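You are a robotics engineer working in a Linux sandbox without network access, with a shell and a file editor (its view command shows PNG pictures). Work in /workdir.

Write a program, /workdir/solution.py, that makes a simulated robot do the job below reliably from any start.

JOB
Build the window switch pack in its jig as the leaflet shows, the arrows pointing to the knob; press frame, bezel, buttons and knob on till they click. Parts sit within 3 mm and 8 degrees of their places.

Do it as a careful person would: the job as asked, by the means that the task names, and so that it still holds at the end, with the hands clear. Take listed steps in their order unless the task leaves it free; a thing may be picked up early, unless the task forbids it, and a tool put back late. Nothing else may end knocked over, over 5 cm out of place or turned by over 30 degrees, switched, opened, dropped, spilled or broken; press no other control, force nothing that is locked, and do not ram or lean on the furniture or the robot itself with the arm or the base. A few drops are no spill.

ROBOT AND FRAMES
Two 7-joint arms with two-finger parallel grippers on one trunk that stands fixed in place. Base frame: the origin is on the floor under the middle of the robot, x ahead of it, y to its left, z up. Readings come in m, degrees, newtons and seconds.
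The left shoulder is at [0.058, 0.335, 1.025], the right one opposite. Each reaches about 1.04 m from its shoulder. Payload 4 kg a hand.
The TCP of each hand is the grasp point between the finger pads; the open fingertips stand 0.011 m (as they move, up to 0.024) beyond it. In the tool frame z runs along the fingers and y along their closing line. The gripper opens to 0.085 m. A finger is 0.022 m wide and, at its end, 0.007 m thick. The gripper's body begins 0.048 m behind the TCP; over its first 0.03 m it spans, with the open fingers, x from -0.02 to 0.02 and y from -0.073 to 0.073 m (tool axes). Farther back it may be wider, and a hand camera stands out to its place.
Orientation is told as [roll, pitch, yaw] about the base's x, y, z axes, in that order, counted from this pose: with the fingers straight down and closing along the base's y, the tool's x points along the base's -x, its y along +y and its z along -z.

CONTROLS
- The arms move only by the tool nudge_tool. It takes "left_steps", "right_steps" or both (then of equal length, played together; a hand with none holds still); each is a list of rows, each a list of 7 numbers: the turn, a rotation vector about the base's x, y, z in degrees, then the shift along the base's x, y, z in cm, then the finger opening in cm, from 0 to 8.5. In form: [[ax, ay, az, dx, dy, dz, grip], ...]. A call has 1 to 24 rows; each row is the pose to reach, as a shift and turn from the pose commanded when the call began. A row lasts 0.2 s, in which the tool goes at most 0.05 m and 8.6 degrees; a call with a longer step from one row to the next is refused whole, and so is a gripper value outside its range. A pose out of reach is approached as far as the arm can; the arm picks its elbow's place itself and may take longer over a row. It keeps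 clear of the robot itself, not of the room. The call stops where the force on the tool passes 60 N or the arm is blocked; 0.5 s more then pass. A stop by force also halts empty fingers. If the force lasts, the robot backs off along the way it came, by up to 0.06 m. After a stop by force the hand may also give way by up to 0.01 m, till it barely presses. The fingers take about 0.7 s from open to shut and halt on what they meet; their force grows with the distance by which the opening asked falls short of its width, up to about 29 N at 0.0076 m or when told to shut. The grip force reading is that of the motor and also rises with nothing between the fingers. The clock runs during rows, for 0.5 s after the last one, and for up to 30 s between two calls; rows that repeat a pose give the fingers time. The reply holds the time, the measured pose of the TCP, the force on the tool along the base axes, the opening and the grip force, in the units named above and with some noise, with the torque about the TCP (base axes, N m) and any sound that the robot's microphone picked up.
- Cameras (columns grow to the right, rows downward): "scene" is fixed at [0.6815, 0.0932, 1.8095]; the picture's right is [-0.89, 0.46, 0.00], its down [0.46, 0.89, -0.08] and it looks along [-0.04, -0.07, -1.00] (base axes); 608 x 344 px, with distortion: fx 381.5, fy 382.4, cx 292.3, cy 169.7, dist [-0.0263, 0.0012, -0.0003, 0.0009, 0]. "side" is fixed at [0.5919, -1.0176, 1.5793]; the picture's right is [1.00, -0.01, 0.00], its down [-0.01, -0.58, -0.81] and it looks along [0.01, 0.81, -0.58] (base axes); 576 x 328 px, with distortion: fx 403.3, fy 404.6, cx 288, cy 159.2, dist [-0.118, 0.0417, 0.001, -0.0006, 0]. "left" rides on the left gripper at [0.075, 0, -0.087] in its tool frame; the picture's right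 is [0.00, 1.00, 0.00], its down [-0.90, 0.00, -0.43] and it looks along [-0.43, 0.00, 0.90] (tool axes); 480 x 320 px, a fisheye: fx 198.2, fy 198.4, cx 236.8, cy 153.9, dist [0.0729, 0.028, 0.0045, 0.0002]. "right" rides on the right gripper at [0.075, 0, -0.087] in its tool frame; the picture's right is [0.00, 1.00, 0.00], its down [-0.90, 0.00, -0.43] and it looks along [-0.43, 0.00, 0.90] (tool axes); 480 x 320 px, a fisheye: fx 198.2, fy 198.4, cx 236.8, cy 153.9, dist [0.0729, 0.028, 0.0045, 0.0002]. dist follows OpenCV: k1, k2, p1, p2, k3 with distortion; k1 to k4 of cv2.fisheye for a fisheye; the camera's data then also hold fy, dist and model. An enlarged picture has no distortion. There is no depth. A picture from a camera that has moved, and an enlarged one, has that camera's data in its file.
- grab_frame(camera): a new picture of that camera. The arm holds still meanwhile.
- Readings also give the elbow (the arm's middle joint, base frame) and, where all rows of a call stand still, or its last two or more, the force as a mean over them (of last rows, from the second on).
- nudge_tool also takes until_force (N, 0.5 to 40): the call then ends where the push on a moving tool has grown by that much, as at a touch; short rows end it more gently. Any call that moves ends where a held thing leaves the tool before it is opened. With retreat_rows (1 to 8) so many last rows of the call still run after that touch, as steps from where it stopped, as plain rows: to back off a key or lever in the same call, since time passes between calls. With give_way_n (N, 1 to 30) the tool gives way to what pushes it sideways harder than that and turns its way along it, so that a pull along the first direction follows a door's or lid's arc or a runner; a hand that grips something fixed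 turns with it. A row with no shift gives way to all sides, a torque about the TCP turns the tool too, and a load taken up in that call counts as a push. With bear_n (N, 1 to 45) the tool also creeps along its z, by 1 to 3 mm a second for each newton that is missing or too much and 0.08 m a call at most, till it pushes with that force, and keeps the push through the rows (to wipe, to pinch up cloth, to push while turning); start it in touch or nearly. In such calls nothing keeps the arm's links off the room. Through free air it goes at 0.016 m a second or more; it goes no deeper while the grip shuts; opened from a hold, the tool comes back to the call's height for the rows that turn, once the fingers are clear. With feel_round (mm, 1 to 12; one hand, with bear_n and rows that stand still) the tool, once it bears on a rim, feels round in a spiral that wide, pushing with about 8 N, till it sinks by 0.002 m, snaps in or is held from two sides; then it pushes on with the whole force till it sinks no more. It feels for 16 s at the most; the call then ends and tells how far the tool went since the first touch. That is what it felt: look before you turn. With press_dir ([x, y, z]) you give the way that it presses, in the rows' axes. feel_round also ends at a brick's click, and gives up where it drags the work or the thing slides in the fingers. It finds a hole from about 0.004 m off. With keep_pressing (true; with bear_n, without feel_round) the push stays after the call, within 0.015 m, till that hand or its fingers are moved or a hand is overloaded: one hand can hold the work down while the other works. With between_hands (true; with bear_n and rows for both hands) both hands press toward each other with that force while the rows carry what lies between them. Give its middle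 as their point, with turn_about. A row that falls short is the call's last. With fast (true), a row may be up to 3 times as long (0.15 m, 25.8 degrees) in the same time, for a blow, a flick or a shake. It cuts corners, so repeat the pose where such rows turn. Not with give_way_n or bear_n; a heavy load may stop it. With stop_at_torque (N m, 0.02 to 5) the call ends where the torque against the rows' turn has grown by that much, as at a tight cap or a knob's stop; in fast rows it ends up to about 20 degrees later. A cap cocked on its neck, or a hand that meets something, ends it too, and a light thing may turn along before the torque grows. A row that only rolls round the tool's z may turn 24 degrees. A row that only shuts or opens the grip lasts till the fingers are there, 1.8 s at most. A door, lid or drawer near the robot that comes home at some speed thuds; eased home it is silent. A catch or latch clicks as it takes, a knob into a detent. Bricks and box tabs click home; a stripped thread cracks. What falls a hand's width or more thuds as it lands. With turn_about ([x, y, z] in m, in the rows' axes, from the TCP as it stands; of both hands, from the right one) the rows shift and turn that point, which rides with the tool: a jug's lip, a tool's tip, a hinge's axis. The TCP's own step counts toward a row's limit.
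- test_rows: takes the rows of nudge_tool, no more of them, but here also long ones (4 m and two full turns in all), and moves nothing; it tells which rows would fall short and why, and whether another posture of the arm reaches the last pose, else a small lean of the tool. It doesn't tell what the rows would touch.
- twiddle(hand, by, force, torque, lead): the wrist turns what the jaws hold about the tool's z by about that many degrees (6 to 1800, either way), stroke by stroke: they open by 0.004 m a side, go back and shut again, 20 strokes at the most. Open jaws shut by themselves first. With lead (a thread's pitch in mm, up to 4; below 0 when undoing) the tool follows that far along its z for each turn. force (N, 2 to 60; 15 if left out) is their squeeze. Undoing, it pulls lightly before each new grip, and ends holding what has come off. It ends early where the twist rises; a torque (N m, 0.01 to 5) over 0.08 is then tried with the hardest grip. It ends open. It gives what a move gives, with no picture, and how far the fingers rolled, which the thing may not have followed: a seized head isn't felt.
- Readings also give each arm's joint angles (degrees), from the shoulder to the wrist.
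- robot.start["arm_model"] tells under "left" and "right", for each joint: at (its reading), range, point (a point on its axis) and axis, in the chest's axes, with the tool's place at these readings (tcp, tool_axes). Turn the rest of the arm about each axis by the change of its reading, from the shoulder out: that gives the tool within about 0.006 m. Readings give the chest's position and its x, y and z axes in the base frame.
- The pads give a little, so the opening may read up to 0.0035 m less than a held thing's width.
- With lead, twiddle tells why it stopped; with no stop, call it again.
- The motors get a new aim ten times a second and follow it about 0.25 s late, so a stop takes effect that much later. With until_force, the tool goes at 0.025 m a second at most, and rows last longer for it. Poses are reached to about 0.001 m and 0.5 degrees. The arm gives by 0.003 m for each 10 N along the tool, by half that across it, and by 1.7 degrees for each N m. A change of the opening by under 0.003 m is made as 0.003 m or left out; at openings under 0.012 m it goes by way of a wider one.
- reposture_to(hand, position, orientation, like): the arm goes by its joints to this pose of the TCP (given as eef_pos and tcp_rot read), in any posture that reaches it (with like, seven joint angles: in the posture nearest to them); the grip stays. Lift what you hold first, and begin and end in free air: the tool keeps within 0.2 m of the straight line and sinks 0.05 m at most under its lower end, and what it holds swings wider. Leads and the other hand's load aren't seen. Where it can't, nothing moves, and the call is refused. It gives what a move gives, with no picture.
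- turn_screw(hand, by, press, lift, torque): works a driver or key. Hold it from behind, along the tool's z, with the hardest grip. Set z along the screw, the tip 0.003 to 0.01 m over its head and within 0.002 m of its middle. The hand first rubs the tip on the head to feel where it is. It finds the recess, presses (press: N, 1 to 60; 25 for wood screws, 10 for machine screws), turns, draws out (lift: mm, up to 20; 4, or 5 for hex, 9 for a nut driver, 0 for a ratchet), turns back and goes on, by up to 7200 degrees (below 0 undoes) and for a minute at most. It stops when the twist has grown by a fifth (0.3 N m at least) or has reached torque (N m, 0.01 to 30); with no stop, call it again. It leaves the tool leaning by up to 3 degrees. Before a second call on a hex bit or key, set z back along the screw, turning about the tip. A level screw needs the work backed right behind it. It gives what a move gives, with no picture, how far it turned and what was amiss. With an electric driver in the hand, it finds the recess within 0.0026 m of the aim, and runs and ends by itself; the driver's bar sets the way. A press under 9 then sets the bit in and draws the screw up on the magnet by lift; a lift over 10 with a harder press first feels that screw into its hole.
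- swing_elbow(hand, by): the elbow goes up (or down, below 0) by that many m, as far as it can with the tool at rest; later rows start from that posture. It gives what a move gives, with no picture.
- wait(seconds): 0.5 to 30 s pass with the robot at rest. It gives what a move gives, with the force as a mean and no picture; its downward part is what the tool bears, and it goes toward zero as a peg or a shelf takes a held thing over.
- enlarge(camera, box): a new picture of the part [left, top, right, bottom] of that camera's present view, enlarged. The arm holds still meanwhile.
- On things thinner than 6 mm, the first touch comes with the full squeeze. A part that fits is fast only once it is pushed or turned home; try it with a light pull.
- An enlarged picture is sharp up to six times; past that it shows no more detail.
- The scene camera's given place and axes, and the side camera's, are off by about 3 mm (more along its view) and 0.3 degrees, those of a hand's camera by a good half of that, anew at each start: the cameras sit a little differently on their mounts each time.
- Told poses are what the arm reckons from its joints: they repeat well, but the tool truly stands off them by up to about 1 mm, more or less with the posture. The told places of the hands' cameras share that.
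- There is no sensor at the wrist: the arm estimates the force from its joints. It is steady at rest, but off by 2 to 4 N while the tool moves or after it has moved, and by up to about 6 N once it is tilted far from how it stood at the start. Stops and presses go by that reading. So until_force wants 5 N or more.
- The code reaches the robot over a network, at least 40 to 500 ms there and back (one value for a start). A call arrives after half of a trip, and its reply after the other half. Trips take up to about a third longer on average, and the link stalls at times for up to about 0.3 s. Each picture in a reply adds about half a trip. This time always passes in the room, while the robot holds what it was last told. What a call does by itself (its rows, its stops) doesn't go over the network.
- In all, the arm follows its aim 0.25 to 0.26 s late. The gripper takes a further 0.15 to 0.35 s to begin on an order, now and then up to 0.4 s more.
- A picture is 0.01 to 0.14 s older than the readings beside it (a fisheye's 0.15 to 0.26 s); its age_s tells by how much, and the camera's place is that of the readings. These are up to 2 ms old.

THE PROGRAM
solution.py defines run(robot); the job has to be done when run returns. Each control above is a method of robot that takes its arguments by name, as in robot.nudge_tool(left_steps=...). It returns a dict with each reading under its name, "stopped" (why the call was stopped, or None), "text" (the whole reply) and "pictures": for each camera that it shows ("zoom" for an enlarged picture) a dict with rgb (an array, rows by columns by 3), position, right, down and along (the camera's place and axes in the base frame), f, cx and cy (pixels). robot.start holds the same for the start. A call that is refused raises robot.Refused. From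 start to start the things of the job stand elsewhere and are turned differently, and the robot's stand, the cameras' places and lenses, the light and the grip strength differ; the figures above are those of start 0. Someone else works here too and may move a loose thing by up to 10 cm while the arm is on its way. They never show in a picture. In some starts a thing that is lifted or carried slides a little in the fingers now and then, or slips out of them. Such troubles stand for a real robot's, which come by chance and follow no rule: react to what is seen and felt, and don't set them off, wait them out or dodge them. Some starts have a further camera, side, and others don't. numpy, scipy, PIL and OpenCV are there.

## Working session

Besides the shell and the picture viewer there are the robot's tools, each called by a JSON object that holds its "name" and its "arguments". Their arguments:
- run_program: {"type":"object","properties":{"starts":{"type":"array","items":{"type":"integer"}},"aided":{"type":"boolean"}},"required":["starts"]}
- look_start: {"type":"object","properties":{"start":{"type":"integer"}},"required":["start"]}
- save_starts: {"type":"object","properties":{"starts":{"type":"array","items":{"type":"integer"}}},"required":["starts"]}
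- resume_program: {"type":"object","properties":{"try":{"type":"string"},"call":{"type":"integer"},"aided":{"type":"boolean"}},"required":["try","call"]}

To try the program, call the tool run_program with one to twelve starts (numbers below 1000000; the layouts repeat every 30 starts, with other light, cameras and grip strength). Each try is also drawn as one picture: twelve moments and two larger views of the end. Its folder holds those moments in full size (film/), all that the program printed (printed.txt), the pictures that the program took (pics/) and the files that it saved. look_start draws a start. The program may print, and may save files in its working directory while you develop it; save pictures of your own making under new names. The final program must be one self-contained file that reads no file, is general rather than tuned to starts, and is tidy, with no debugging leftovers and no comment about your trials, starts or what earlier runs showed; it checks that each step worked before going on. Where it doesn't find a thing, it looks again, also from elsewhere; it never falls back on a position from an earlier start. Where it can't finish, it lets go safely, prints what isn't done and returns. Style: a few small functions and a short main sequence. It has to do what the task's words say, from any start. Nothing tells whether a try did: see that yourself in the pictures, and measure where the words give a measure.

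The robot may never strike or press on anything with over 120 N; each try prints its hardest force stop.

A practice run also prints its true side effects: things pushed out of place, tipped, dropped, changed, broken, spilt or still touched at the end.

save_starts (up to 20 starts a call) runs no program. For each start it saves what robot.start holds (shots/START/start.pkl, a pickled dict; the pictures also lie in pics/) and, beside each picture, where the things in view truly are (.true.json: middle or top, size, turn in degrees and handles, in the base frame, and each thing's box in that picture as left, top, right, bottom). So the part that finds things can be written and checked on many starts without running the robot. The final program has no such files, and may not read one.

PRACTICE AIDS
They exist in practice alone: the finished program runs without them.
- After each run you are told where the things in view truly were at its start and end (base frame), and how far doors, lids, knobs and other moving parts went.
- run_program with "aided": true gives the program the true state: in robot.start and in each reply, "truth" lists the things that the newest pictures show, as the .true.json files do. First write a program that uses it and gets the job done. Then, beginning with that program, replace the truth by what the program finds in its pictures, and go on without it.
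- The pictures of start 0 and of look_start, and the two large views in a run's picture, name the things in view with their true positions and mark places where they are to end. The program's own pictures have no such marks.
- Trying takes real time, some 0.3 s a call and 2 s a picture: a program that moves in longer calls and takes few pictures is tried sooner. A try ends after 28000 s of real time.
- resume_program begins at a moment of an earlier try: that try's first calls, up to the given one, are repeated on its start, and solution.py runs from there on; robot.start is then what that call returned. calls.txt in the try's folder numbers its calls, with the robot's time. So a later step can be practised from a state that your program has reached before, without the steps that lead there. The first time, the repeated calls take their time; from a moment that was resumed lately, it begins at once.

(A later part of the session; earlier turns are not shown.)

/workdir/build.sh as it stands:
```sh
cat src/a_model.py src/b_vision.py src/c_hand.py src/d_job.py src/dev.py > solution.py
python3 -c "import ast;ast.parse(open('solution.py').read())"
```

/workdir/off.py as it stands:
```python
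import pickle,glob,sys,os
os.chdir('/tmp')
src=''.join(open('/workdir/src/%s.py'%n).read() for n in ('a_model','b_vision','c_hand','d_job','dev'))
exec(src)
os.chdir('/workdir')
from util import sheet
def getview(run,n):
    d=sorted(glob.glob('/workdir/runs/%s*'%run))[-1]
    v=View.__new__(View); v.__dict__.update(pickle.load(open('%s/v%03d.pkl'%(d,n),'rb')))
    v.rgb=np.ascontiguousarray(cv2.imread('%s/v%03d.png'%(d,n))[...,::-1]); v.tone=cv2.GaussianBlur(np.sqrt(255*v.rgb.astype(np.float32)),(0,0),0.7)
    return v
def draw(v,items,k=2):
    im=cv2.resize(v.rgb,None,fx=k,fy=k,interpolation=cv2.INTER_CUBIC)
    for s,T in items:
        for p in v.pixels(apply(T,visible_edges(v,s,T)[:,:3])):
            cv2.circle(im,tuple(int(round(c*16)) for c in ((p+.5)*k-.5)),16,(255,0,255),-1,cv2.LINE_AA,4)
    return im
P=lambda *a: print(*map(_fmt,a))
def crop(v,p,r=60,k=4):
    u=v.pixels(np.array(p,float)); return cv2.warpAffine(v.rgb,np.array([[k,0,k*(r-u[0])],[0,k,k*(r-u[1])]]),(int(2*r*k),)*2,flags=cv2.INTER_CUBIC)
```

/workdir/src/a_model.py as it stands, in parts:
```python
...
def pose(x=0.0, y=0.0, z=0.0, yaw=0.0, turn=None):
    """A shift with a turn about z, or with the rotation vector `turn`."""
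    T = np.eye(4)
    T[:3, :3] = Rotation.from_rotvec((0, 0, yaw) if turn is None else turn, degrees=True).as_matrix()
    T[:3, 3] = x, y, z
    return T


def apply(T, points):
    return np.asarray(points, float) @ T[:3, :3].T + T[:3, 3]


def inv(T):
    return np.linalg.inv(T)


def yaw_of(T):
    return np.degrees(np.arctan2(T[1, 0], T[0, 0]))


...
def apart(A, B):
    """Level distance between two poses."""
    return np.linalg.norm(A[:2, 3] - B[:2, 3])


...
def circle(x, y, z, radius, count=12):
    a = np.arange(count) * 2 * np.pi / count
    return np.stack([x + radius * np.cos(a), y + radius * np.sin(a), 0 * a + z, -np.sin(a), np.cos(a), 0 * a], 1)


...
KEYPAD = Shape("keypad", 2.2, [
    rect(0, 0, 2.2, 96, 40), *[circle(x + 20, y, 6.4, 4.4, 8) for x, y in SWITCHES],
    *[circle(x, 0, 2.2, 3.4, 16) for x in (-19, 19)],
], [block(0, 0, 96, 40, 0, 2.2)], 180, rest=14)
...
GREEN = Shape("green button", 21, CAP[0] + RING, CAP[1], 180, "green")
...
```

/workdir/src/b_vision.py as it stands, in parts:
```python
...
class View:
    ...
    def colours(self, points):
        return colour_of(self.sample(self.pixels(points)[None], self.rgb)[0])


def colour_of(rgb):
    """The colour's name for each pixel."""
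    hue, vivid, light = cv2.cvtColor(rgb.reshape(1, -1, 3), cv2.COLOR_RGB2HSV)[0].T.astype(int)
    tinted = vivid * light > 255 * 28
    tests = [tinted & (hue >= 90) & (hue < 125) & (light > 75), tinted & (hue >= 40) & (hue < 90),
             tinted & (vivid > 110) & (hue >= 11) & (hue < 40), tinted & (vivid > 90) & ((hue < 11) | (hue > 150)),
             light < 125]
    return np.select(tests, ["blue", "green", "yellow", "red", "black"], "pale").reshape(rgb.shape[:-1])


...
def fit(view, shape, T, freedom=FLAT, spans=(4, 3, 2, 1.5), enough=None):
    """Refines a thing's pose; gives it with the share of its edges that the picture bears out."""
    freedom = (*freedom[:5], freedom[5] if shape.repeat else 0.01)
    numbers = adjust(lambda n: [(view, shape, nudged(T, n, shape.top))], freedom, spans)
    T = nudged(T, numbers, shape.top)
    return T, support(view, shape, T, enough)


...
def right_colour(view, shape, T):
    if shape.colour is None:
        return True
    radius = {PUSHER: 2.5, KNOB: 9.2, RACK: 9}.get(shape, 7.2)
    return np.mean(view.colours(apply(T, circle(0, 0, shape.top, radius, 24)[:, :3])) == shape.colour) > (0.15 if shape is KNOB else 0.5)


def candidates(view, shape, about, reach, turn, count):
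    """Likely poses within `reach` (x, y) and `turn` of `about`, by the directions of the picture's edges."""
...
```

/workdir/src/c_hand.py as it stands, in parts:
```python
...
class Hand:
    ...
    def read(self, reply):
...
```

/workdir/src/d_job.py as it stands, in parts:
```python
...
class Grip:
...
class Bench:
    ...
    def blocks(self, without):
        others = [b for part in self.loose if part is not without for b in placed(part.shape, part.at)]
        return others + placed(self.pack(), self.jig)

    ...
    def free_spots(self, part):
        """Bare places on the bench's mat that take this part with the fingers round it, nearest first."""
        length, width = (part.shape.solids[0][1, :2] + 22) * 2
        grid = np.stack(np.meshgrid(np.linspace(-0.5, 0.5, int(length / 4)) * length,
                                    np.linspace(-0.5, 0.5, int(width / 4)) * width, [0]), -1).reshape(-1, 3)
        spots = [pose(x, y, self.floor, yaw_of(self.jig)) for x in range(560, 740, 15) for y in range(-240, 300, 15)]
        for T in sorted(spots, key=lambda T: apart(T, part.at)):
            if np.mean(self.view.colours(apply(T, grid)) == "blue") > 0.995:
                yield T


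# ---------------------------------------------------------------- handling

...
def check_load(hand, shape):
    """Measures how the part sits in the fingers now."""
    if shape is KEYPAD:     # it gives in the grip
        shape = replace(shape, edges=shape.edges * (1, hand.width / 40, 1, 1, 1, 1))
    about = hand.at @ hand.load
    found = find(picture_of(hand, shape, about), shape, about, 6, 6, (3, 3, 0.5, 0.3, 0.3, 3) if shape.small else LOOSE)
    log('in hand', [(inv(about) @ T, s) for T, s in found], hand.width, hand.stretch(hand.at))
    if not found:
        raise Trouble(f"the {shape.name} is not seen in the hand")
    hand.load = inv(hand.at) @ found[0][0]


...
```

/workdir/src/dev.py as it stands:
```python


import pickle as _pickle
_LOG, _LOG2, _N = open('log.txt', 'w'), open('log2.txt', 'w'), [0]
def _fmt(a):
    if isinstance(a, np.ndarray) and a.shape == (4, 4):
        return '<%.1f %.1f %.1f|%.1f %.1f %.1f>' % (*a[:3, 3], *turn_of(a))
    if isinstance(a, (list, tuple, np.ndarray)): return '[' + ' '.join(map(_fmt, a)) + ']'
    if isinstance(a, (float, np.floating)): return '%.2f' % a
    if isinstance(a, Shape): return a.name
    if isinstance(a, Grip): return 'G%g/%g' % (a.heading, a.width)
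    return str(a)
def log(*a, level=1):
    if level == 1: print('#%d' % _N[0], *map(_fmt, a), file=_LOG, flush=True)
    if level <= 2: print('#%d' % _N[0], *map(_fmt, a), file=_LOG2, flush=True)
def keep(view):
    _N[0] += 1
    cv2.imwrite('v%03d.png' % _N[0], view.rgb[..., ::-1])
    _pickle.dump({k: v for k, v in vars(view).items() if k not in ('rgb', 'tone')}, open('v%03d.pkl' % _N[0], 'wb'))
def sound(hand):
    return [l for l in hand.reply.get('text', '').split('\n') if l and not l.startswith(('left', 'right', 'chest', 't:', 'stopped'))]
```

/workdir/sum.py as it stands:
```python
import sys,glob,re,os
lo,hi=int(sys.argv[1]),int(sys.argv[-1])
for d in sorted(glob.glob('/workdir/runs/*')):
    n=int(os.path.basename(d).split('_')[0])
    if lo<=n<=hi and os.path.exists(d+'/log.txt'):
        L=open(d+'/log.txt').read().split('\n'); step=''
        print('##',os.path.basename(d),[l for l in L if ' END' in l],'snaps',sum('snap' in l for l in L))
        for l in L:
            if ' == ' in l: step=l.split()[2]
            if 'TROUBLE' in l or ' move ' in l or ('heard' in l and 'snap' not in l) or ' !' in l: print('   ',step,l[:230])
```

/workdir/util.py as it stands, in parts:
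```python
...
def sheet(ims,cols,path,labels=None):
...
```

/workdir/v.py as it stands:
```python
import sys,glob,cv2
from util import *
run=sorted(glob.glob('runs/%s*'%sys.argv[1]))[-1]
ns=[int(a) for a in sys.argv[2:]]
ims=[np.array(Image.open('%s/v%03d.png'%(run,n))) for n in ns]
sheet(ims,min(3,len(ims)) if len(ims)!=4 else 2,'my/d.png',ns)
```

View /workdir/my/d.png

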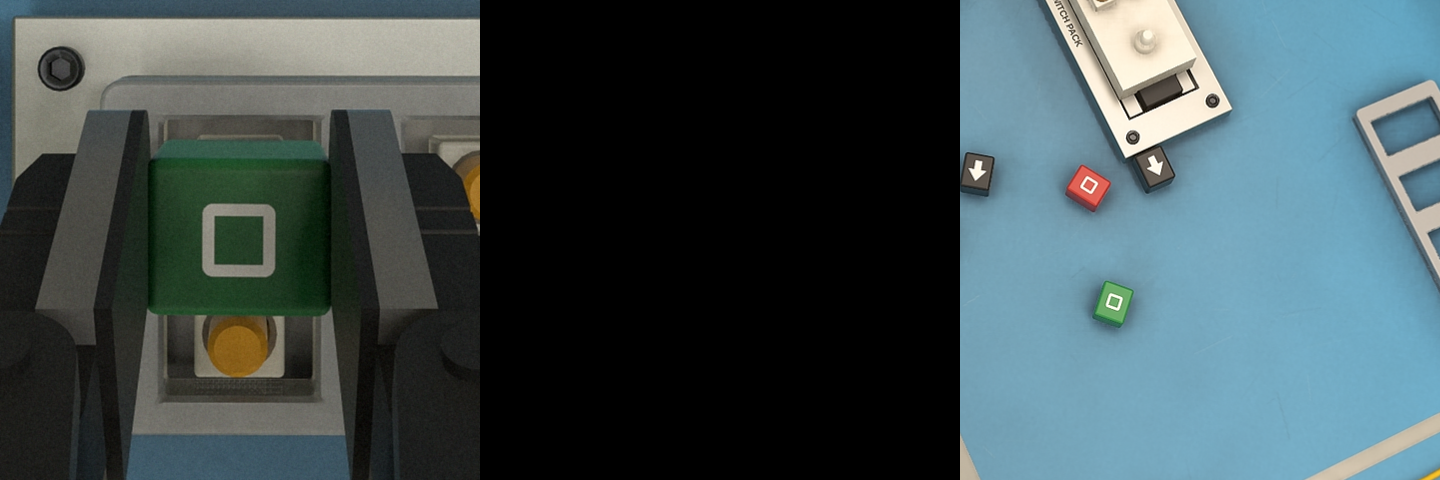

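```bash
cd /workdir && grep -E '^#73 +move' runs/016_start0/log2.txt | tail -2 | cut -c1-120; python3 - <<'E'
exec(open('/workdir/off.py').read())
v=getview('016_start0',74)
tool=v.blocks[0][0]
about=tool@inv(Grip(90,22,11).tool(25))
P(about)
print(v.colours(apply(about, circle(0, 0, 21, 7.2, 8)[:, :3])), v.rgb[260,180], v.rgb[200,300])
for T in candidates(v,GREEN,about,6,6,6): P(inv(about)@T, right_colour(v,GREEN,T), fit(v,GREEN,T,(3,3,.5,.3,.3,3))[1])
c=getview('016_start0',117)
sheet([draw(v,[(GREEN,about)],1),crop(c,(682,-87,730))],3,'my/d.png')
E
```

```text
#73    move right [723.41 102.13 845.00] [0.49 -0.93 -0.40] 21.90 {} None
#73    move right [723.41 102.13 831.08] [0.19 0.17 0.72] 21.90 {} None
<727.9 102.0 793.7|0.1 0.1 -89.9>
['black' 'black' 'green' 'green' 'black' 'black' 'green' 'black'] [29 57 33] [32 54 34]
<0.3 0.3 0.0|-0.0 -0.0 0.0> False 0.94
<0.3 6.0 -0.0|-0.0 -0.0 0.0> False 0.00
<-5.1 0.9 0.0|0.0 -0.0 -6.0> False 0.00
<5.7 0.9 -0.0|-0.0 -0.0 4.0> False 0.00
<0.3 -3.9 0.0|-0.0 -0.0 0.0> False 0.00
<-6.0 5.4 0.0|0.0 -0.0 -6.0> False 0.00
```

View /workdir/my/d.png

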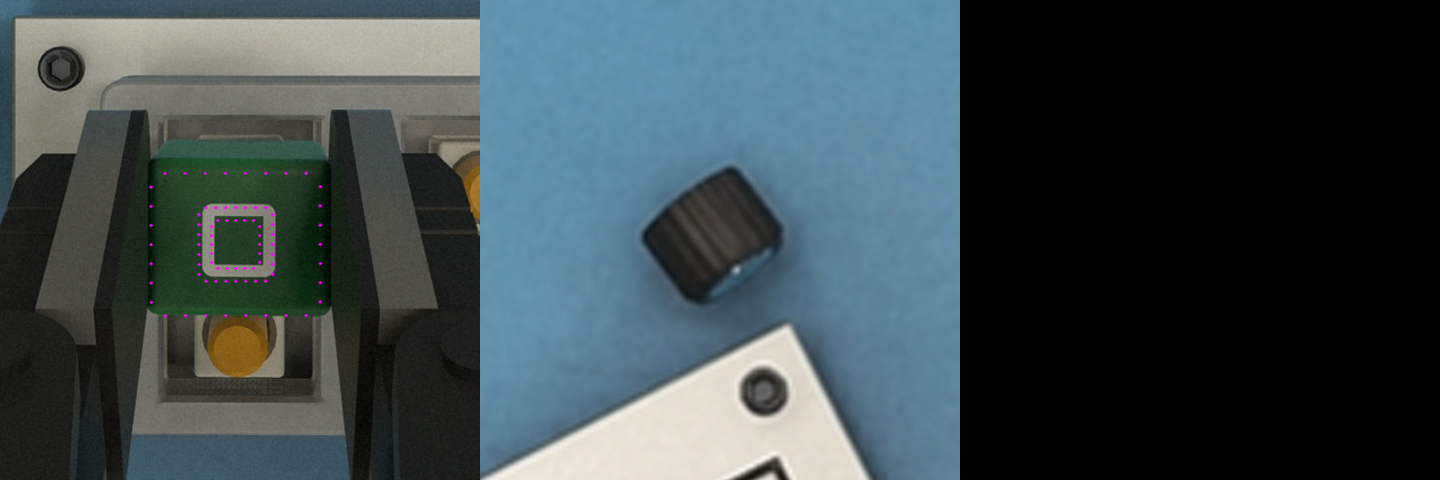

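```bash
cd /workdir
python3 - <<'E'
s=open('/workdir/src/b_vision.py').read()
s=s.replace("tinted = vivid * light > 255 * 28","tinted = vivid * light / 255 > np.minimum(28, 5 + 0.3 * light)")
open('/workdir/src/b_vision.py','w').write(s)
s=open('/workdir/src/d_job.py').read()
a=s.index("        length, width = (part.shape.solids"); b=s.index("# ---------------------------------------------------------------- handling")
s=s[:a]+'''        half = part.shape.solids[0][1, :2]
        grid = np.stack(np.meshgrid(*[np.arange(-h - 20, h + 20, 3) for h in half], [0]), -1).reshape(-1, 3)
        grid = grid[np.all(abs(grid[:, :2]) < half + 8, 1) | (np.linalg.norm(grid, axis=1) < half[1] + 18)]
        spots = [pose(x, y, self.floor, yaw_of(self.jig) + turn)
                 for x in range(560, 740, 10) for y in range(-240, 330, 10) for turn in (0, -20, 20)]
        for T in sorted(spots, key=lambda T: apart(T, part.at)):
            if np.mean(self.view.colours(apply(T, grid)) == "blue") > 0.995:
                yield T


'''+s[b:]
s=s.replace('''    if shape is KEYPAD:     # it gives in the grip
        shape = replace(shape, edges=shape.edges * (1, hand.width / 40, 1, 1, 1, 1))
''','''    squeeze = hand.width / 40 if shape is KEYPAD else 1     # the keypad gives in the grip
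    shape = replace(shape, edges=shape.edges * (1, squeeze, 1, 1, 1, 1), colour=None)
''')
open('/workdir/src/d_job.py','w').write(s)
E
sh build.sh
```

```text
(no output)
```

{"name": "run_program", "arguments": {"starts": [1,4,5,6,7,8,9,10]}}

```text
start 1: the program ran to its end; ended at 1082 s after 701 calls; force stops 0; side effects: none; picture: runs/017_start1/film.png
truly, at the start (base frame, m): black base shell middle [0.86, 0.155, 0.734], turned -81.0 degrees; green circuit board middle [0.747, 0.243, 0.74], turned -93.0 degrees; grey keypad middle [0.668, 0.248, 0.737], turned -93.0 degrees; yellow pusher middle [0.563, 0.264, 0.736], turned -89.0 degrees; yellow pusher middle [0.564, 0.234, 0.736], turned -89.0 degrees; yellow pusher middle [0.565, 0.204, 0.736], turned -89.0 degrees; yellow pusher middle [0.566, 0.174, 0.736], turned -89.0 degrees; yellow pusher middle [0.566, 0.144, 0.736], turned -89.0 degrees; yellow pusher middle [0.567, 0.114, 0.736], turned -89.0 degrees; white guide frame middle [0.703, -0.19, 0.741], turned -95.0 degrees; silver bezel middle [0.847, -0.18, 0.726], turned -92.0 degrees; red lock button middle [0.648, -0.073, 0.73], turned -57.0 degrees; green unlock button middle [0.631, -0.143, 0.73], turned -135.0 degrees; black window button middle [0.611, 0.084, 0.73], turned -79.0 degrees; black window button middle [0.691, -0.079, 0.73], turned -91.0 degrees; black window button middle [0.59, -0.036, 0.73], turned -125.0 degrees
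truly, at the end (base frame, m): black base shell middle [0.715, 0.038, 0.744], turned -90.0 degrees; green circuit board middle [0.715, 0.043, 0.752], turned -90.0 degrees; grey keypad middle [0.715, 0.064, 0.751], turned -90.0 degrees; yellow pusher middle [0.727, 0.102, 0.767], turned -87.0 degrees; yellow pusher middle [0.704, 0.103, 0.767], turned -87.0 degrees; yellow pusher middle [0.727, 0.064, 0.767], turned -87.0 degrees; yellow pusher middle [0.704, 0.065, 0.767], turned -88.0 degrees; yellow pusher middle [0.727, 0.027, 0.767], turned -88.0 degrees; yellow pusher middle [0.704, 0.026, 0.767], turned -87.0 degrees; white guide frame middle [0.715, 0.045, 0.761], turned -90.0 degrees; silver bezel middle [0.715, 0.045, 0.766], turned -90.0 degrees; red lock button middle [0.704, 0.103, 0.774], turned -90.0 degrees; green unlock button middle [0.727, 0.103, 0.774], turned -90.0 degrees; black window button middle [0.727, 0.065, 0.774], turned -90.0 degrees; black window button middle [0.703, 0.027, 0.774], turned -90.0 degrees; black window button middle [0.726, 0.027, 0.774], turned -90.0 degrees

start 4: the program ran to its end; ended at 925 s after 647 calls; force stops 0; side effects: none; picture: runs/017_start4/film.png
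truly, at the start (base frame, m): black base shell middle [0.836, 0.237, 0.734], turned -90.0 degrees; green circuit board middle [0.73, 0.238, 0.74], turned -80.0 degrees; grey keypad middle [0.651, 0.226, 0.737], turned -80.0 degrees; yellow pusher middle [0.569, 0.344, 0.736], turned -95.0 degrees; yellow pusher middle [0.566, 0.314, 0.736], turned -95.0 degrees; yellow pusher middle [0.563, 0.284, 0.736], turned -95.0 degrees; yellow pusher middle [0.561, 0.254, 0.736], turned -95.0 degrees; yellow pusher middle [0.558, 0.224, 0.736], turned -95.0 degrees; yellow pusher middle [0.555, 0.194, 0.736], turned -95.0 degrees; white guide frame middle [0.677, -0.147, 0.741], turned -103.0 degrees; silver bezel middle [0.82, -0.103, 0.726], turned -93.0 degrees; red lock button middle [0.592, -0.144, 0.73], turned -75.0 degrees; green unlock button middle [0.654, -0.257, 0.73], turned -124.0 degrees; black window button middle [0.561, 0.021, 0.73], turned -75.0 degrees; black window button middle [0.625, 0.014, 0.73], turned -90.0 degrees; black window button middle [0.61, 0.058, 0.73], turned -113.0 degrees
truly, at the end (base frame, m): black base shell middle [0.715, 0.038, 0.744], turned -90.0 degrees; green circuit board middle [0.715, 0.044, 0.752], turned -90.0 degrees; grey keypad middle [0.715, 0.065, 0.751], turned -90.0 degrees; yellow pusher middle [0.727, 0.102, 0.767], turned -101.0 degrees; yellow pusher middle [0.704, 0.102, 0.767], turned -101.0 degrees; yellow pusher middle [0.727, 0.065, 0.767], turned -100.0 degrees; yellow pusher middle [0.704, 0.065, 0.767], turned -100.0 degrees; yellow pusher middle [0.727, 0.027, 0.767], turned -99.0 degrees; yellow pusher middle [0.704, 0.027, 0.767], turned -100.0 degrees; white guide frame middle [0.715, 0.045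, 0.761], turned -90.0 degrees; silver bezel middle [0.715, 0.045, 0.766], turned -90.0 degrees; red lock button middle [0.704, 0.103, 0.774], turned -90.0 degrees; green unlock button middle [0.727, 0.103, 0.774], turned -90.0 degrees; black window button middle [0.727, 0.027, 0.774], turned -90.0 degrees; black window button middle [0.727, 0.065, 0.774], turned -90.0 degrees; black window button middle [0.704, 0.027, 0.774], turned -90.0 degrees

start 5: the program ran to its end; ended at 819 s after 605 calls; force stops 0; side effects: none; picture: runs/017_start5/film.png
truly, at the start (base frame, m): black base shell middle [0.865, 0.281, 0.734], turned -84.0 degrees; green circuit board middle [0.74, 0.252, 0.74], turned -92.0 degrees; grey keypad middle [0.66, 0.256, 0.737], turned -92.0 degrees; yellow pusher middle [0.551, 0.288, 0.736], turned -70.0 degrees; yellow pusher middle [0.561, 0.259, 0.736], turned -70.0 degrees; yellow pusher middle [0.571, 0.231, 0.736], turned -70.0 degrees; yellow pusher middle [0.581, 0.203, 0.736], turned -70.0 degrees; yellow pusher middle [0.591, 0.175, 0.736], turned -70.0 degrees; yellow pusher middle [0.601, 0.146, 0.736], turned -70.0 degrees; white guide frame middle [0.698, -0.174, 0.741], turned -92.0 degrees; silver bezel middle [0.81, -0.182, 0.726], turned -64.0 degrees; red lock button middle [0.546, -0.029, 0.73], turned -81.0 degrees; green unlock button middle [0.561, -0.091, 0.73], turned -69.0 degrees; black window button middle [0.666, -0.012, 0.73], turned -90.0 degrees; black window button middle [0.643, 0.055, 0.73], turned -90.0 degrees; black window button middle [0.576, 0.057, 0.73], turned -78.0 degrees
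truly, at the end (base frame, m): black base shell middle [0.715, 0.038, 0.744], turned -90.0 degrees; green circuit board middle [0.716, 0.044, 0.752], turned -90.0 degrees; grey keypad middle [0.715, 0.065, 0.751], turned -90.0 degrees; white guide frame middle [0.715, 0.045, 0.761], turned -90.0 degrees; silver bezel middle [0.715, 0.045, 0.766], turned -90.0 degrees; red lock button middle [0.704, 0.103, 0.774], turned -90.0 degrees; green unlock button middle [0.727, 0.103, 0.774], turned -90.0 degrees; black window button middle [0.704, 0.027, 0.774], turned -90.0 degrees; black window button middle [0.727, 0.065, 0.774], turned -90.0 degrees; black window button middle [0.704, 0.065, 0.774], turned -90.0 degrees; black window button middle [0.727, 0.027, 0.774], turned -90.0 degrees; round mirror knob middle [0.715, -0.011, 0.78], turned -105.0 degrees; red plug middle [0.555, -0.372, 0.726], turned 0.0 degrees; red test lead middle [0.578, -0.489, 0.722]; red plug middle [0.601, -0.372, 0.726], turned 0.0 degrees; pusher holder middle [0.575, 0.217, 0.726], turned -70.0 degrees

start 6: the program ran to its end; ended at 971 s after 677 calls; force stops 0; side effects: none; picture: runs/017_start6/film.png
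truly, at the start (base frame, m): black base shell middle [0.836, 0.222, 0.734], turned -100.0 degrees; green circuit board middle [0.747, 0.235, 0.74], turned -93.0 degrees; grey keypad middle [0.667, 0.24, 0.737], turned -93.0 degrees; yellow pusher middle [0.552, 0.341, 0.736], turned -72.0 degrees; yellow pusher middle [0.561, 0.312, 0.736], turned -72.0 degrees; yellow pusher middle [0.571, 0.284, 0.736], turned -72.0 degrees; yellow pusher middle [0.58, 0.255, 0.736], turned -72.0 degrees; yellow pusher middle [0.589, 0.227, 0.736], turned -72.0 degrees; yellow pusher middle [0.598, 0.198, 0.736], turned -72.0 degrees; white guide frame middle [0.686, -0.176, 0.741], turned -72.0 degrees; silver bezel middle [0.832, -0.171, 0.726], turned -94.0 degrees; red lock button middle [0.561, -0.176, 0.73], turned -97.0 degrees; green unlock button middle [0.598, -0.15, 0.73], turned -81.0 degrees; black window button middle [0.594, 0.111, 0.73], turned -108.0 degrees; black window button middle [0.645, 0.106, 0.73], turned -99.0 degrees; black window button middle [0.62, -0.017, 0.73], turned -115.0 degrees
truly, at the end (base frame, m): black base shell middle [0.715, 0.038, 0.744], turned -90.0 degrees; green circuit board middle [0.715, 0.044, 0.752], turned -90.0 degrees; grey keypad middle [0.715, 0.065, 0.751], turned -90.0 degrees; yellow pusher middle [0.727, 0.065, 0.767], turned -75.0 degrees; yellow pusher middle [0.704, 0.065, 0.767], turned -76.0 degrees; yellow pusher middle [0.726, 0.027, 0.767], turned -74.0 degrees; yellow pusher middle [0.704, 0.027, 0.767], turned -76.0 degrees; white guide frame middle [0.715, 0.045, 0.761], turned -90.0 degrees; silver bezel middle [0.715, 0.045, 0.766], turned -90.0 degrees; red lock button middle [0.704, 0.103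, 0.774], turned -90.0 degrees; green unlock button middle [0.727, 0.103, 0.774], turned -90.0 degrees; black window button middle [0.704, 0.065, 0.774], turned -90.0 degrees; black window button middle [0.727, 0.065, 0.774], turned -90.0 degrees; black window button middle [0.703, 0.027, 0.774], turned -90.0 degrees; black window button middle [0.726, 0.027, 0.774], turned -90.0 degrees; round mirror knob middle [0.715, -0.011, 0.78], turned -122.0 degrees

start 7: the program ran to its end; ended at 899 s after 674 calls; force stops 0; side effects: none; picture: runs/017_start7/film.png
truly, at the start (base frame, m): black base shell middle [0.81, 0.298, 0.734], turned -91.0 degrees; green circuit board middle [0.732, 0.262, 0.74], turned -87.0 degrees; grey keypad middle [0.652, 0.259, 0.737], turned -87.0 degrees; yellow pusher middle [0.543, 0.309, 0.736], turned -85.0 degrees; yellow pusher middle [0.546, 0.28, 0.736], turned -85.0 degrees; yellow pusher middle [0.548, 0.25, 0.736], turned -85.0 degrees; yellow pusher middle [0.551, 0.22, 0.736], turned -85.0 degrees; yellow pusher middle [0.553, 0.19, 0.736], turned -85.0 degrees; yellow pusher middle [0.556, 0.16, 0.736], turned -85.0 degrees; white guide frame middle [0.682, -0.2, 0.741], turned -97.0 degrees; silver bezel middle [0.827, -0.088, 0.726], turned -77.0 degrees; red lock button middle [0.652, -0.078, 0.73], turned -71.0 degrees; green unlock button middle [0.611, -0.192, 0.73], turned -114.0 degrees; black window button middle [0.666, 0.115, 0.73], turned -95.0 degrees; black window button middle [0.574, 0.112, 0.73], turned -105.0 degrees; black window button middle [0.649, 0.06, 0.73], turned -99.0 degrees
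truly, at the end (base frame, m): black base shell middle [0.715, 0.038, 0.744], turned -90.0 degrees; green circuit board middle [0.715, 0.044, 0.752], turned -90.0 degrees; grey keypad middle [0.715, 0.065, 0.751], turned -90.0 degrees; white guide frame middle [0.715, 0.045, 0.761], turned -90.0 degrees; silver bezel middle [0.715, 0.045, 0.766], turned -90.0 degrees; red lock button middle [0.704, 0.103, 0.774], turned -90.0 degrees; green unlock button middle [0.727, 0.103, 0.774], turned -90.0 degrees; black window button middle [0.726, 0.027, 0.774], turned -90.0 degrees; black window button middle [0.727, 0.065, 0.774], turned -90.0 degrees; black window button middle [0.704, 0.065, 0.774], turned -90.0 degrees; black window button middle [0.703, 0.027, 0.774], turned -90.0 degrees; round mirror knob middle [0.715, -0.011, 0.78], turned -55.0 degrees; red plug middle [0.555, -0.372, 0.726], turned 0.0 degrees; red test lead middle [0.578, -0.489, 0.722]; red plug middle [0.601, -0.372, 0.726], turned 0.0 degrees; pusher holder middle [0.549, 0.235, 0.726], turned -85.0 degrees

start 8: the program ran to its end; ended at 1077 s after 696 calls; force stops 0; side effects: none; picture: runs/017_start8/film.png
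truly, at the start (base frame, m): black base shell middle [0.837, 0.255, 0.734], turned -89.0 degrees; green circuit board middle [0.754, 0.283, 0.74], turned -92.0 degrees; grey keypad middle [0.674, 0.287, 0.737], turned -92.0 degrees; yellow pusher middle [0.603, 0.289, 0.736], turned -85.0 degrees; yellow pusher middle [0.606, 0.259, 0.736], turned -85.0 degrees; yellow pusher middle [0.608, 0.23, 0.736], turned -85.0 degrees; yellow pusher middle [0.611, 0.2, 0.736], turned -85.0 degrees; yellow pusher middle [0.613, 0.17, 0.736], turned -85.0 degrees; yellow pusher middle [0.616, 0.14, 0.736], turned -85.0 degrees; white guide frame middle [0.7, -0.149, 0.741], turned -80.0 degrees; silver bezel middle [0.821, -0.106, 0.726], turned -81.0 degrees; red lock button middle [0.543, -0.156, 0.73], turned -88.0 degrees; green unlock button middle [0.552, -0.229, 0.73], turned -133.0 degrees; black window button middle [0.662, 0.055, 0.73], turned -78.0 degrees; black window button middle [0.654, -0.014, 0.73], turned -78.0 degrees; black window button middle [0.596, -0.011, 0.73], turned -83.0 degrees
truly, at the end (base frame, m): black base shell middle [0.715, 0.038, 0.744], turned -90.0 degrees; green circuit board middle [0.715, 0.044, 0.752], turned -90.0 degrees; grey keypad middle [0.715, 0.066, 0.751], turned -90.0 degrees; white guide frame middle [0.715, 0.045, 0.761], turned -90.0 degrees; silver bezel middle [0.715, 0.045, 0.766], turned -90.0 degrees; red lock button middle [0.704, 0.103, 0.774], turned -90.0 degrees; green unlock button middle [0.727, 0.103, 0.774], turned -90.0 degrees; black window button middle [0.704, 0.027, 0.774], turned -90.0 degrees; black window button middle [0.727, 0.027, 0.774], turned -90.0 degrees; black window button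 middle [0.704, 0.065, 0.774], turned -90.0 degrees; black window button middle [0.727, 0.065, 0.774], turned -90.0 degrees; round mirror knob middle [0.715, -0.011, 0.78], turned -62.0 degrees; red plug middle [0.555, -0.372, 0.726], turned 0.0 degrees; red test lead middle [0.578, -0.489, 0.722]; red plug middle [0.601, -0.372, 0.726], turned 0.0 degrees; pusher holder middle [0.61, 0.215, 0.726], turned -85.0 degrees

start 9: the program ran to its end; ended at 411 s after 275 calls; force stops 0; side effects: none; picture: runs/017_start9/film.png
truly, at the start (base frame, m): black base shell middle [0.817, 0.204, 0.734], turned -97.0 degrees; green circuit board middle [0.741, 0.282, 0.74], turned -91.0 degrees; grey keypad middle [0.661, 0.284, 0.737], turned -91.0 degrees; yellow pusher middle [0.556, 0.26, 0.736], turned -87.0 degrees; yellow pusher middle [0.557, 0.23, 0.736], turned -87.0 degrees; yellow pusher middle [0.559, 0.2, 0.736], turned -87.0 degrees; yellow pusher middle [0.56, 0.17, 0.736], turned -87.0 degrees; yellow pusher middle [0.561, 0.14, 0.736], turned -87.0 degrees; yellow pusher middle [0.563, 0.11, 0.736], turned -87.0 degrees; white guide frame middle [0.695, -0.209, 0.741], turned -80.0 degrees; silver bezel middle [0.798, -0.147, 0.726], turned -75.0 degrees; red lock button middle [0.557, -0.169, 0.73], turned -109.0 degrees; green unlock button middle [0.598, -0.236, 0.73], turned -118.0 degrees; black window button middle [0.573, -0.021, 0.73], turned -111.0 degrees; black window button middle [0.673, -0.081, 0.73], turned -86.0 degrees; black window button middle [0.562, 0.056, 0.73], turned -70.0 degrees
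truly, at the end (base frame, m): black base shell middle [0.715, 0.038, 0.744], turned -90.0 degrees; green circuit board middle [0.715, 0.043, 0.752], turned -90.0 degrees; grey keypad middle [0.715, 0.065, 0.751], turned -90.0 degrees; yellow pusher middle [0.556, 0.26, 0.736], turned -87.0 degrees; yellow pusher middle [0.557, 0.23, 0.736], turned -87.0 degrees; yellow pusher middle [0.559, 0.2, 0.736], turned -87.0 degrees; yellow pusher middle [0.56, 0.17, 0.736], turned -87.0 degrees; yellow pusher middle [0.561, 0.14, 0.736], turned -87.0 degrees; yellow pusher middle [0.563, 0.11, 0.736], turned -87.0 degrees; white guide frame middle [0.715, 0.077, 0.767], turned -90.0 degrees; silver bezel middle [0.798, -0.147, 0.726], turned -75.0 degrees; red lock button middle [0.557, -0.169, 0.73], turned -109.0 degrees; green unlock button middle [0.598, -0.236, 0.73], turned -118.0 degrees; black window button middle [0.573, -0.021, 0.73], turned -111.0 degrees; black window button middle [0.673, -0.081, 0.73], turned -86.0 degrees; black window button middle [0.562, 0.056, 0.73], turned -70.0 degrees
Not done: guide frame

start 10: the program ran to its end; ended at 881 s after 661 calls; force stops 0; side effects: none; picture: runs/017_start10/film.png
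truly, at the start (base frame, m): black base shell middle [0.804, 0.287, 0.734], turned -91.0 degrees; green circuit board middle [0.738, 0.276, 0.74], turned -90.0 degrees; grey keypad middle [0.658, 0.277, 0.737], turned -90.0 degrees; yellow pusher middle [0.56, 0.343, 0.736], turned -85.0 degrees; yellow pusher middle [0.563, 0.313, 0.736], turned -85.0 degrees; yellow pusher middle [0.565, 0.283, 0.736], turned -85.0 degrees; yellow pusher middle [0.568, 0.253, 0.736], turned -85.0 degrees; yellow pusher middle [0.571, 0.223, 0.736], turned -85.0 degrees; yellow pusher middle [0.574, 0.194, 0.736], turned -85.0 degrees; white guide frame middle [0.692, -0.215, 0.741], turned -81.0 degrees; silver bezel middle [0.836, -0.136, 0.726], turned -110.0 degrees; red lock button middle [0.659, -0.045, 0.73], turned -57.0 degrees; green unlock button middle [0.724, -0.098, 0.73], turned -120.0 degrees; black window button middle [0.631, 0.152, 0.73], turned -127.0 degrees; black window button middle [0.571, 0.102, 0.73], turned -71.0 degrees; black window button middle [0.621, 0.082, 0.73], turned -87.0 degrees
truly, at the end (base frame, m): black base shell middle [0.715, 0.038, 0.744], turned -90.0 degrees; green circuit board middle [0.715, 0.044, 0.752], turned -90.0 degrees; grey keypad middle [0.716, 0.065, 0.751], turned -90.0 degrees; white guide frame middle [0.715, 0.045, 0.761], turned -90.0 degrees; silver bezel middle [0.715, 0.045, 0.766], turned -90.0 degrees; red lock button middle [0.704, 0.103, 0.774], turned -90.0 degrees; green unlock button middle [0.727, 0.103, 0.774], turned -90.0 degrees; black window button middle [0.726, 0.027, 0.774], turned -90.0 degrees; black window button middle [0.704, 0.065, 0.774], turned -90.0 degrees; black window button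 middle [0.727, 0.065, 0.774], turned -90.0 degrees; black window button middle [0.703, 0.027, 0.774], turned -90.0 degrees; round mirror knob middle [0.715, -0.011, 0.78], turned -81.0 degrees; red plug middle [0.555, -0.372, 0.726], turned 0.0 degrees; red test lead middle [0.578, -0.489, 0.722]; red plug middle [0.601, -0.372, 0.726], turned 0.0 degrees; pusher holder middle [0.567, 0.268, 0.726], turned -85.0 degrees
```

```bash
cd /workdir; sed -i "s/print('   ',step,l\[:230\])/print('   ',step,re.sub(r'; the commanded.*|\\\\(\\\\w+ hand\\\\)','',l)[:170])/" sum.py; python3 sum.py 17
```

```text
## 017_start1 ['#110 END 18'] snaps 9
## 017_start10 ['#107 END 18'] snaps 9
## 017_start4 ['#104 END 18'] snaps 9
## 017_start5 ['#101 END 18'] snaps 9
    2 #24    move left [716.79 69.81 757.74] [-0.89 -0.41 15.56] 39.50 {'until_force': 7} stopped in row 7 : the held thing left the tool
## 017_start6 ['#111 END 18'] snaps 9
    3 #28 TROUBLE the guide frame is no longer where it was
## 017_start7 ['#110 END 18'] snaps 9
    3 #28 TROUBLE the fingers don't get down beside the guide frame
## 017_start8 ['#114 END 18'] snaps 9
    8 #53    move left [609.80 171.59 791.07] [-0.50 -0.19 -0.27] 0.00 {} stopped in row 4 : the held thing left the tool
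    8 #53 TROUBLE the left hand was stopped on its way
    15 #96 TROUBLE the window button is no longer where it was
## 017_start9 ['#44 END 3'] snaps 0
    3 #32 TROUBLE the guide frame doesn't go in
    3 #35 TROUBLE the guide frame is not to be seen
    3 #38 TROUBLE the guide frame doesn't click
    3 #41 TROUBLE the guide frame is not to be seen
    3 #44 TROUBLE the guide frame is not to be seen
```

```bash
cd /workdir
sed -n '/== 3 /,$p' runs/017_start9/log.txt | grep -v search | cut -c1-150 | head -24; grep -E '^#2[78] ' runs/017_start7/log.txt | grep -E 'frame|down'|cut -c1-150; python3 v.py 017_start9 27 28 29 30 31 34
```

```text
#26 == 3 guide frame
#27 sight right <-0.1 1.0 0.5|-0.0 -0.0 -0.0> 0.75
#28 found guide frame right G180/51 [[<8.6 2.1 0.0|0.0 0.0 -0.7> 0.70]]
#28 down [0.20 0.49 0.31] 661.60 [-0.50 0.30 0.10]
#28 grip 50.80 39.90
#29 in hand [[<-0.7 0.6 0.8|1.0 0.6 0.1> 0.68]] 50.80 702.67
#29 put <-0.6 0.7 12.6|0.3 -0.3 -0.2> [-0.60 0.20 0.10] True
#30 in hand [[<0.6 -0.0 -0.3|0.2 -0.3 -0.1> 0.72]] 50.80 707.66
#30 put <-0.8 0.4 10.9|0.2 -0.1 0.1> [-0.90 -0.20 -0.90] True
#31 in hand [[<0.6 -0.5 0.3|-0.2 -2.1 -0.1> 0.72]] 50.80 708.60
#31 put <-0.6 0.7 11.5|0.0 -0.4 -0.1> [-1.20 0.00 -0.50] True
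#32 in hand [[<0.2 0.4 0.2|-0.2 -0.8 0.2> 0.73]] 50.80 704.97
#32 put <-0.1 0.0 10.9|0.1 -0.4 -0.0> [-1.60 -0.70 -0.80] True
#32 TROUBLE the guide frame doesn't go in
#32 == 3 guide frame
#34 sight left <-0.5 -0.4 -0.7|0.0 0.0 -0.1> 0.82
#35 rests []
#35 TROUBLE the guide frame is not to be seen
#35 == 3 guide frame
#37 sight left <-0.1 -0.5 -1.3|-0.0 0.0 -0.1> 0.83
#38 rests [[<-0.8 -0.4 3.5|-0.6 0.0 -0.5> 0.50]]
#38 pressed <1.2 3.1 5.5|2.1 -1.1 0.2> [-4.90 3.20 36.70] [-7.14 4.09 -31.38]
#38 TROUBLE the guide frame doesn't click
#38 == 3 guide frame
#28 found guide frame right G180/51 [[<0.8 -1.0 0.0|0.0 0.0 0.3> 0.97]]
#28 down [0.49 0.17 16.31] 607.74 [-1.60 -1.10 1.80]
#28 TROUBLE the fingers don't get down beside the guide frame
#28 == 3 guide frame
```

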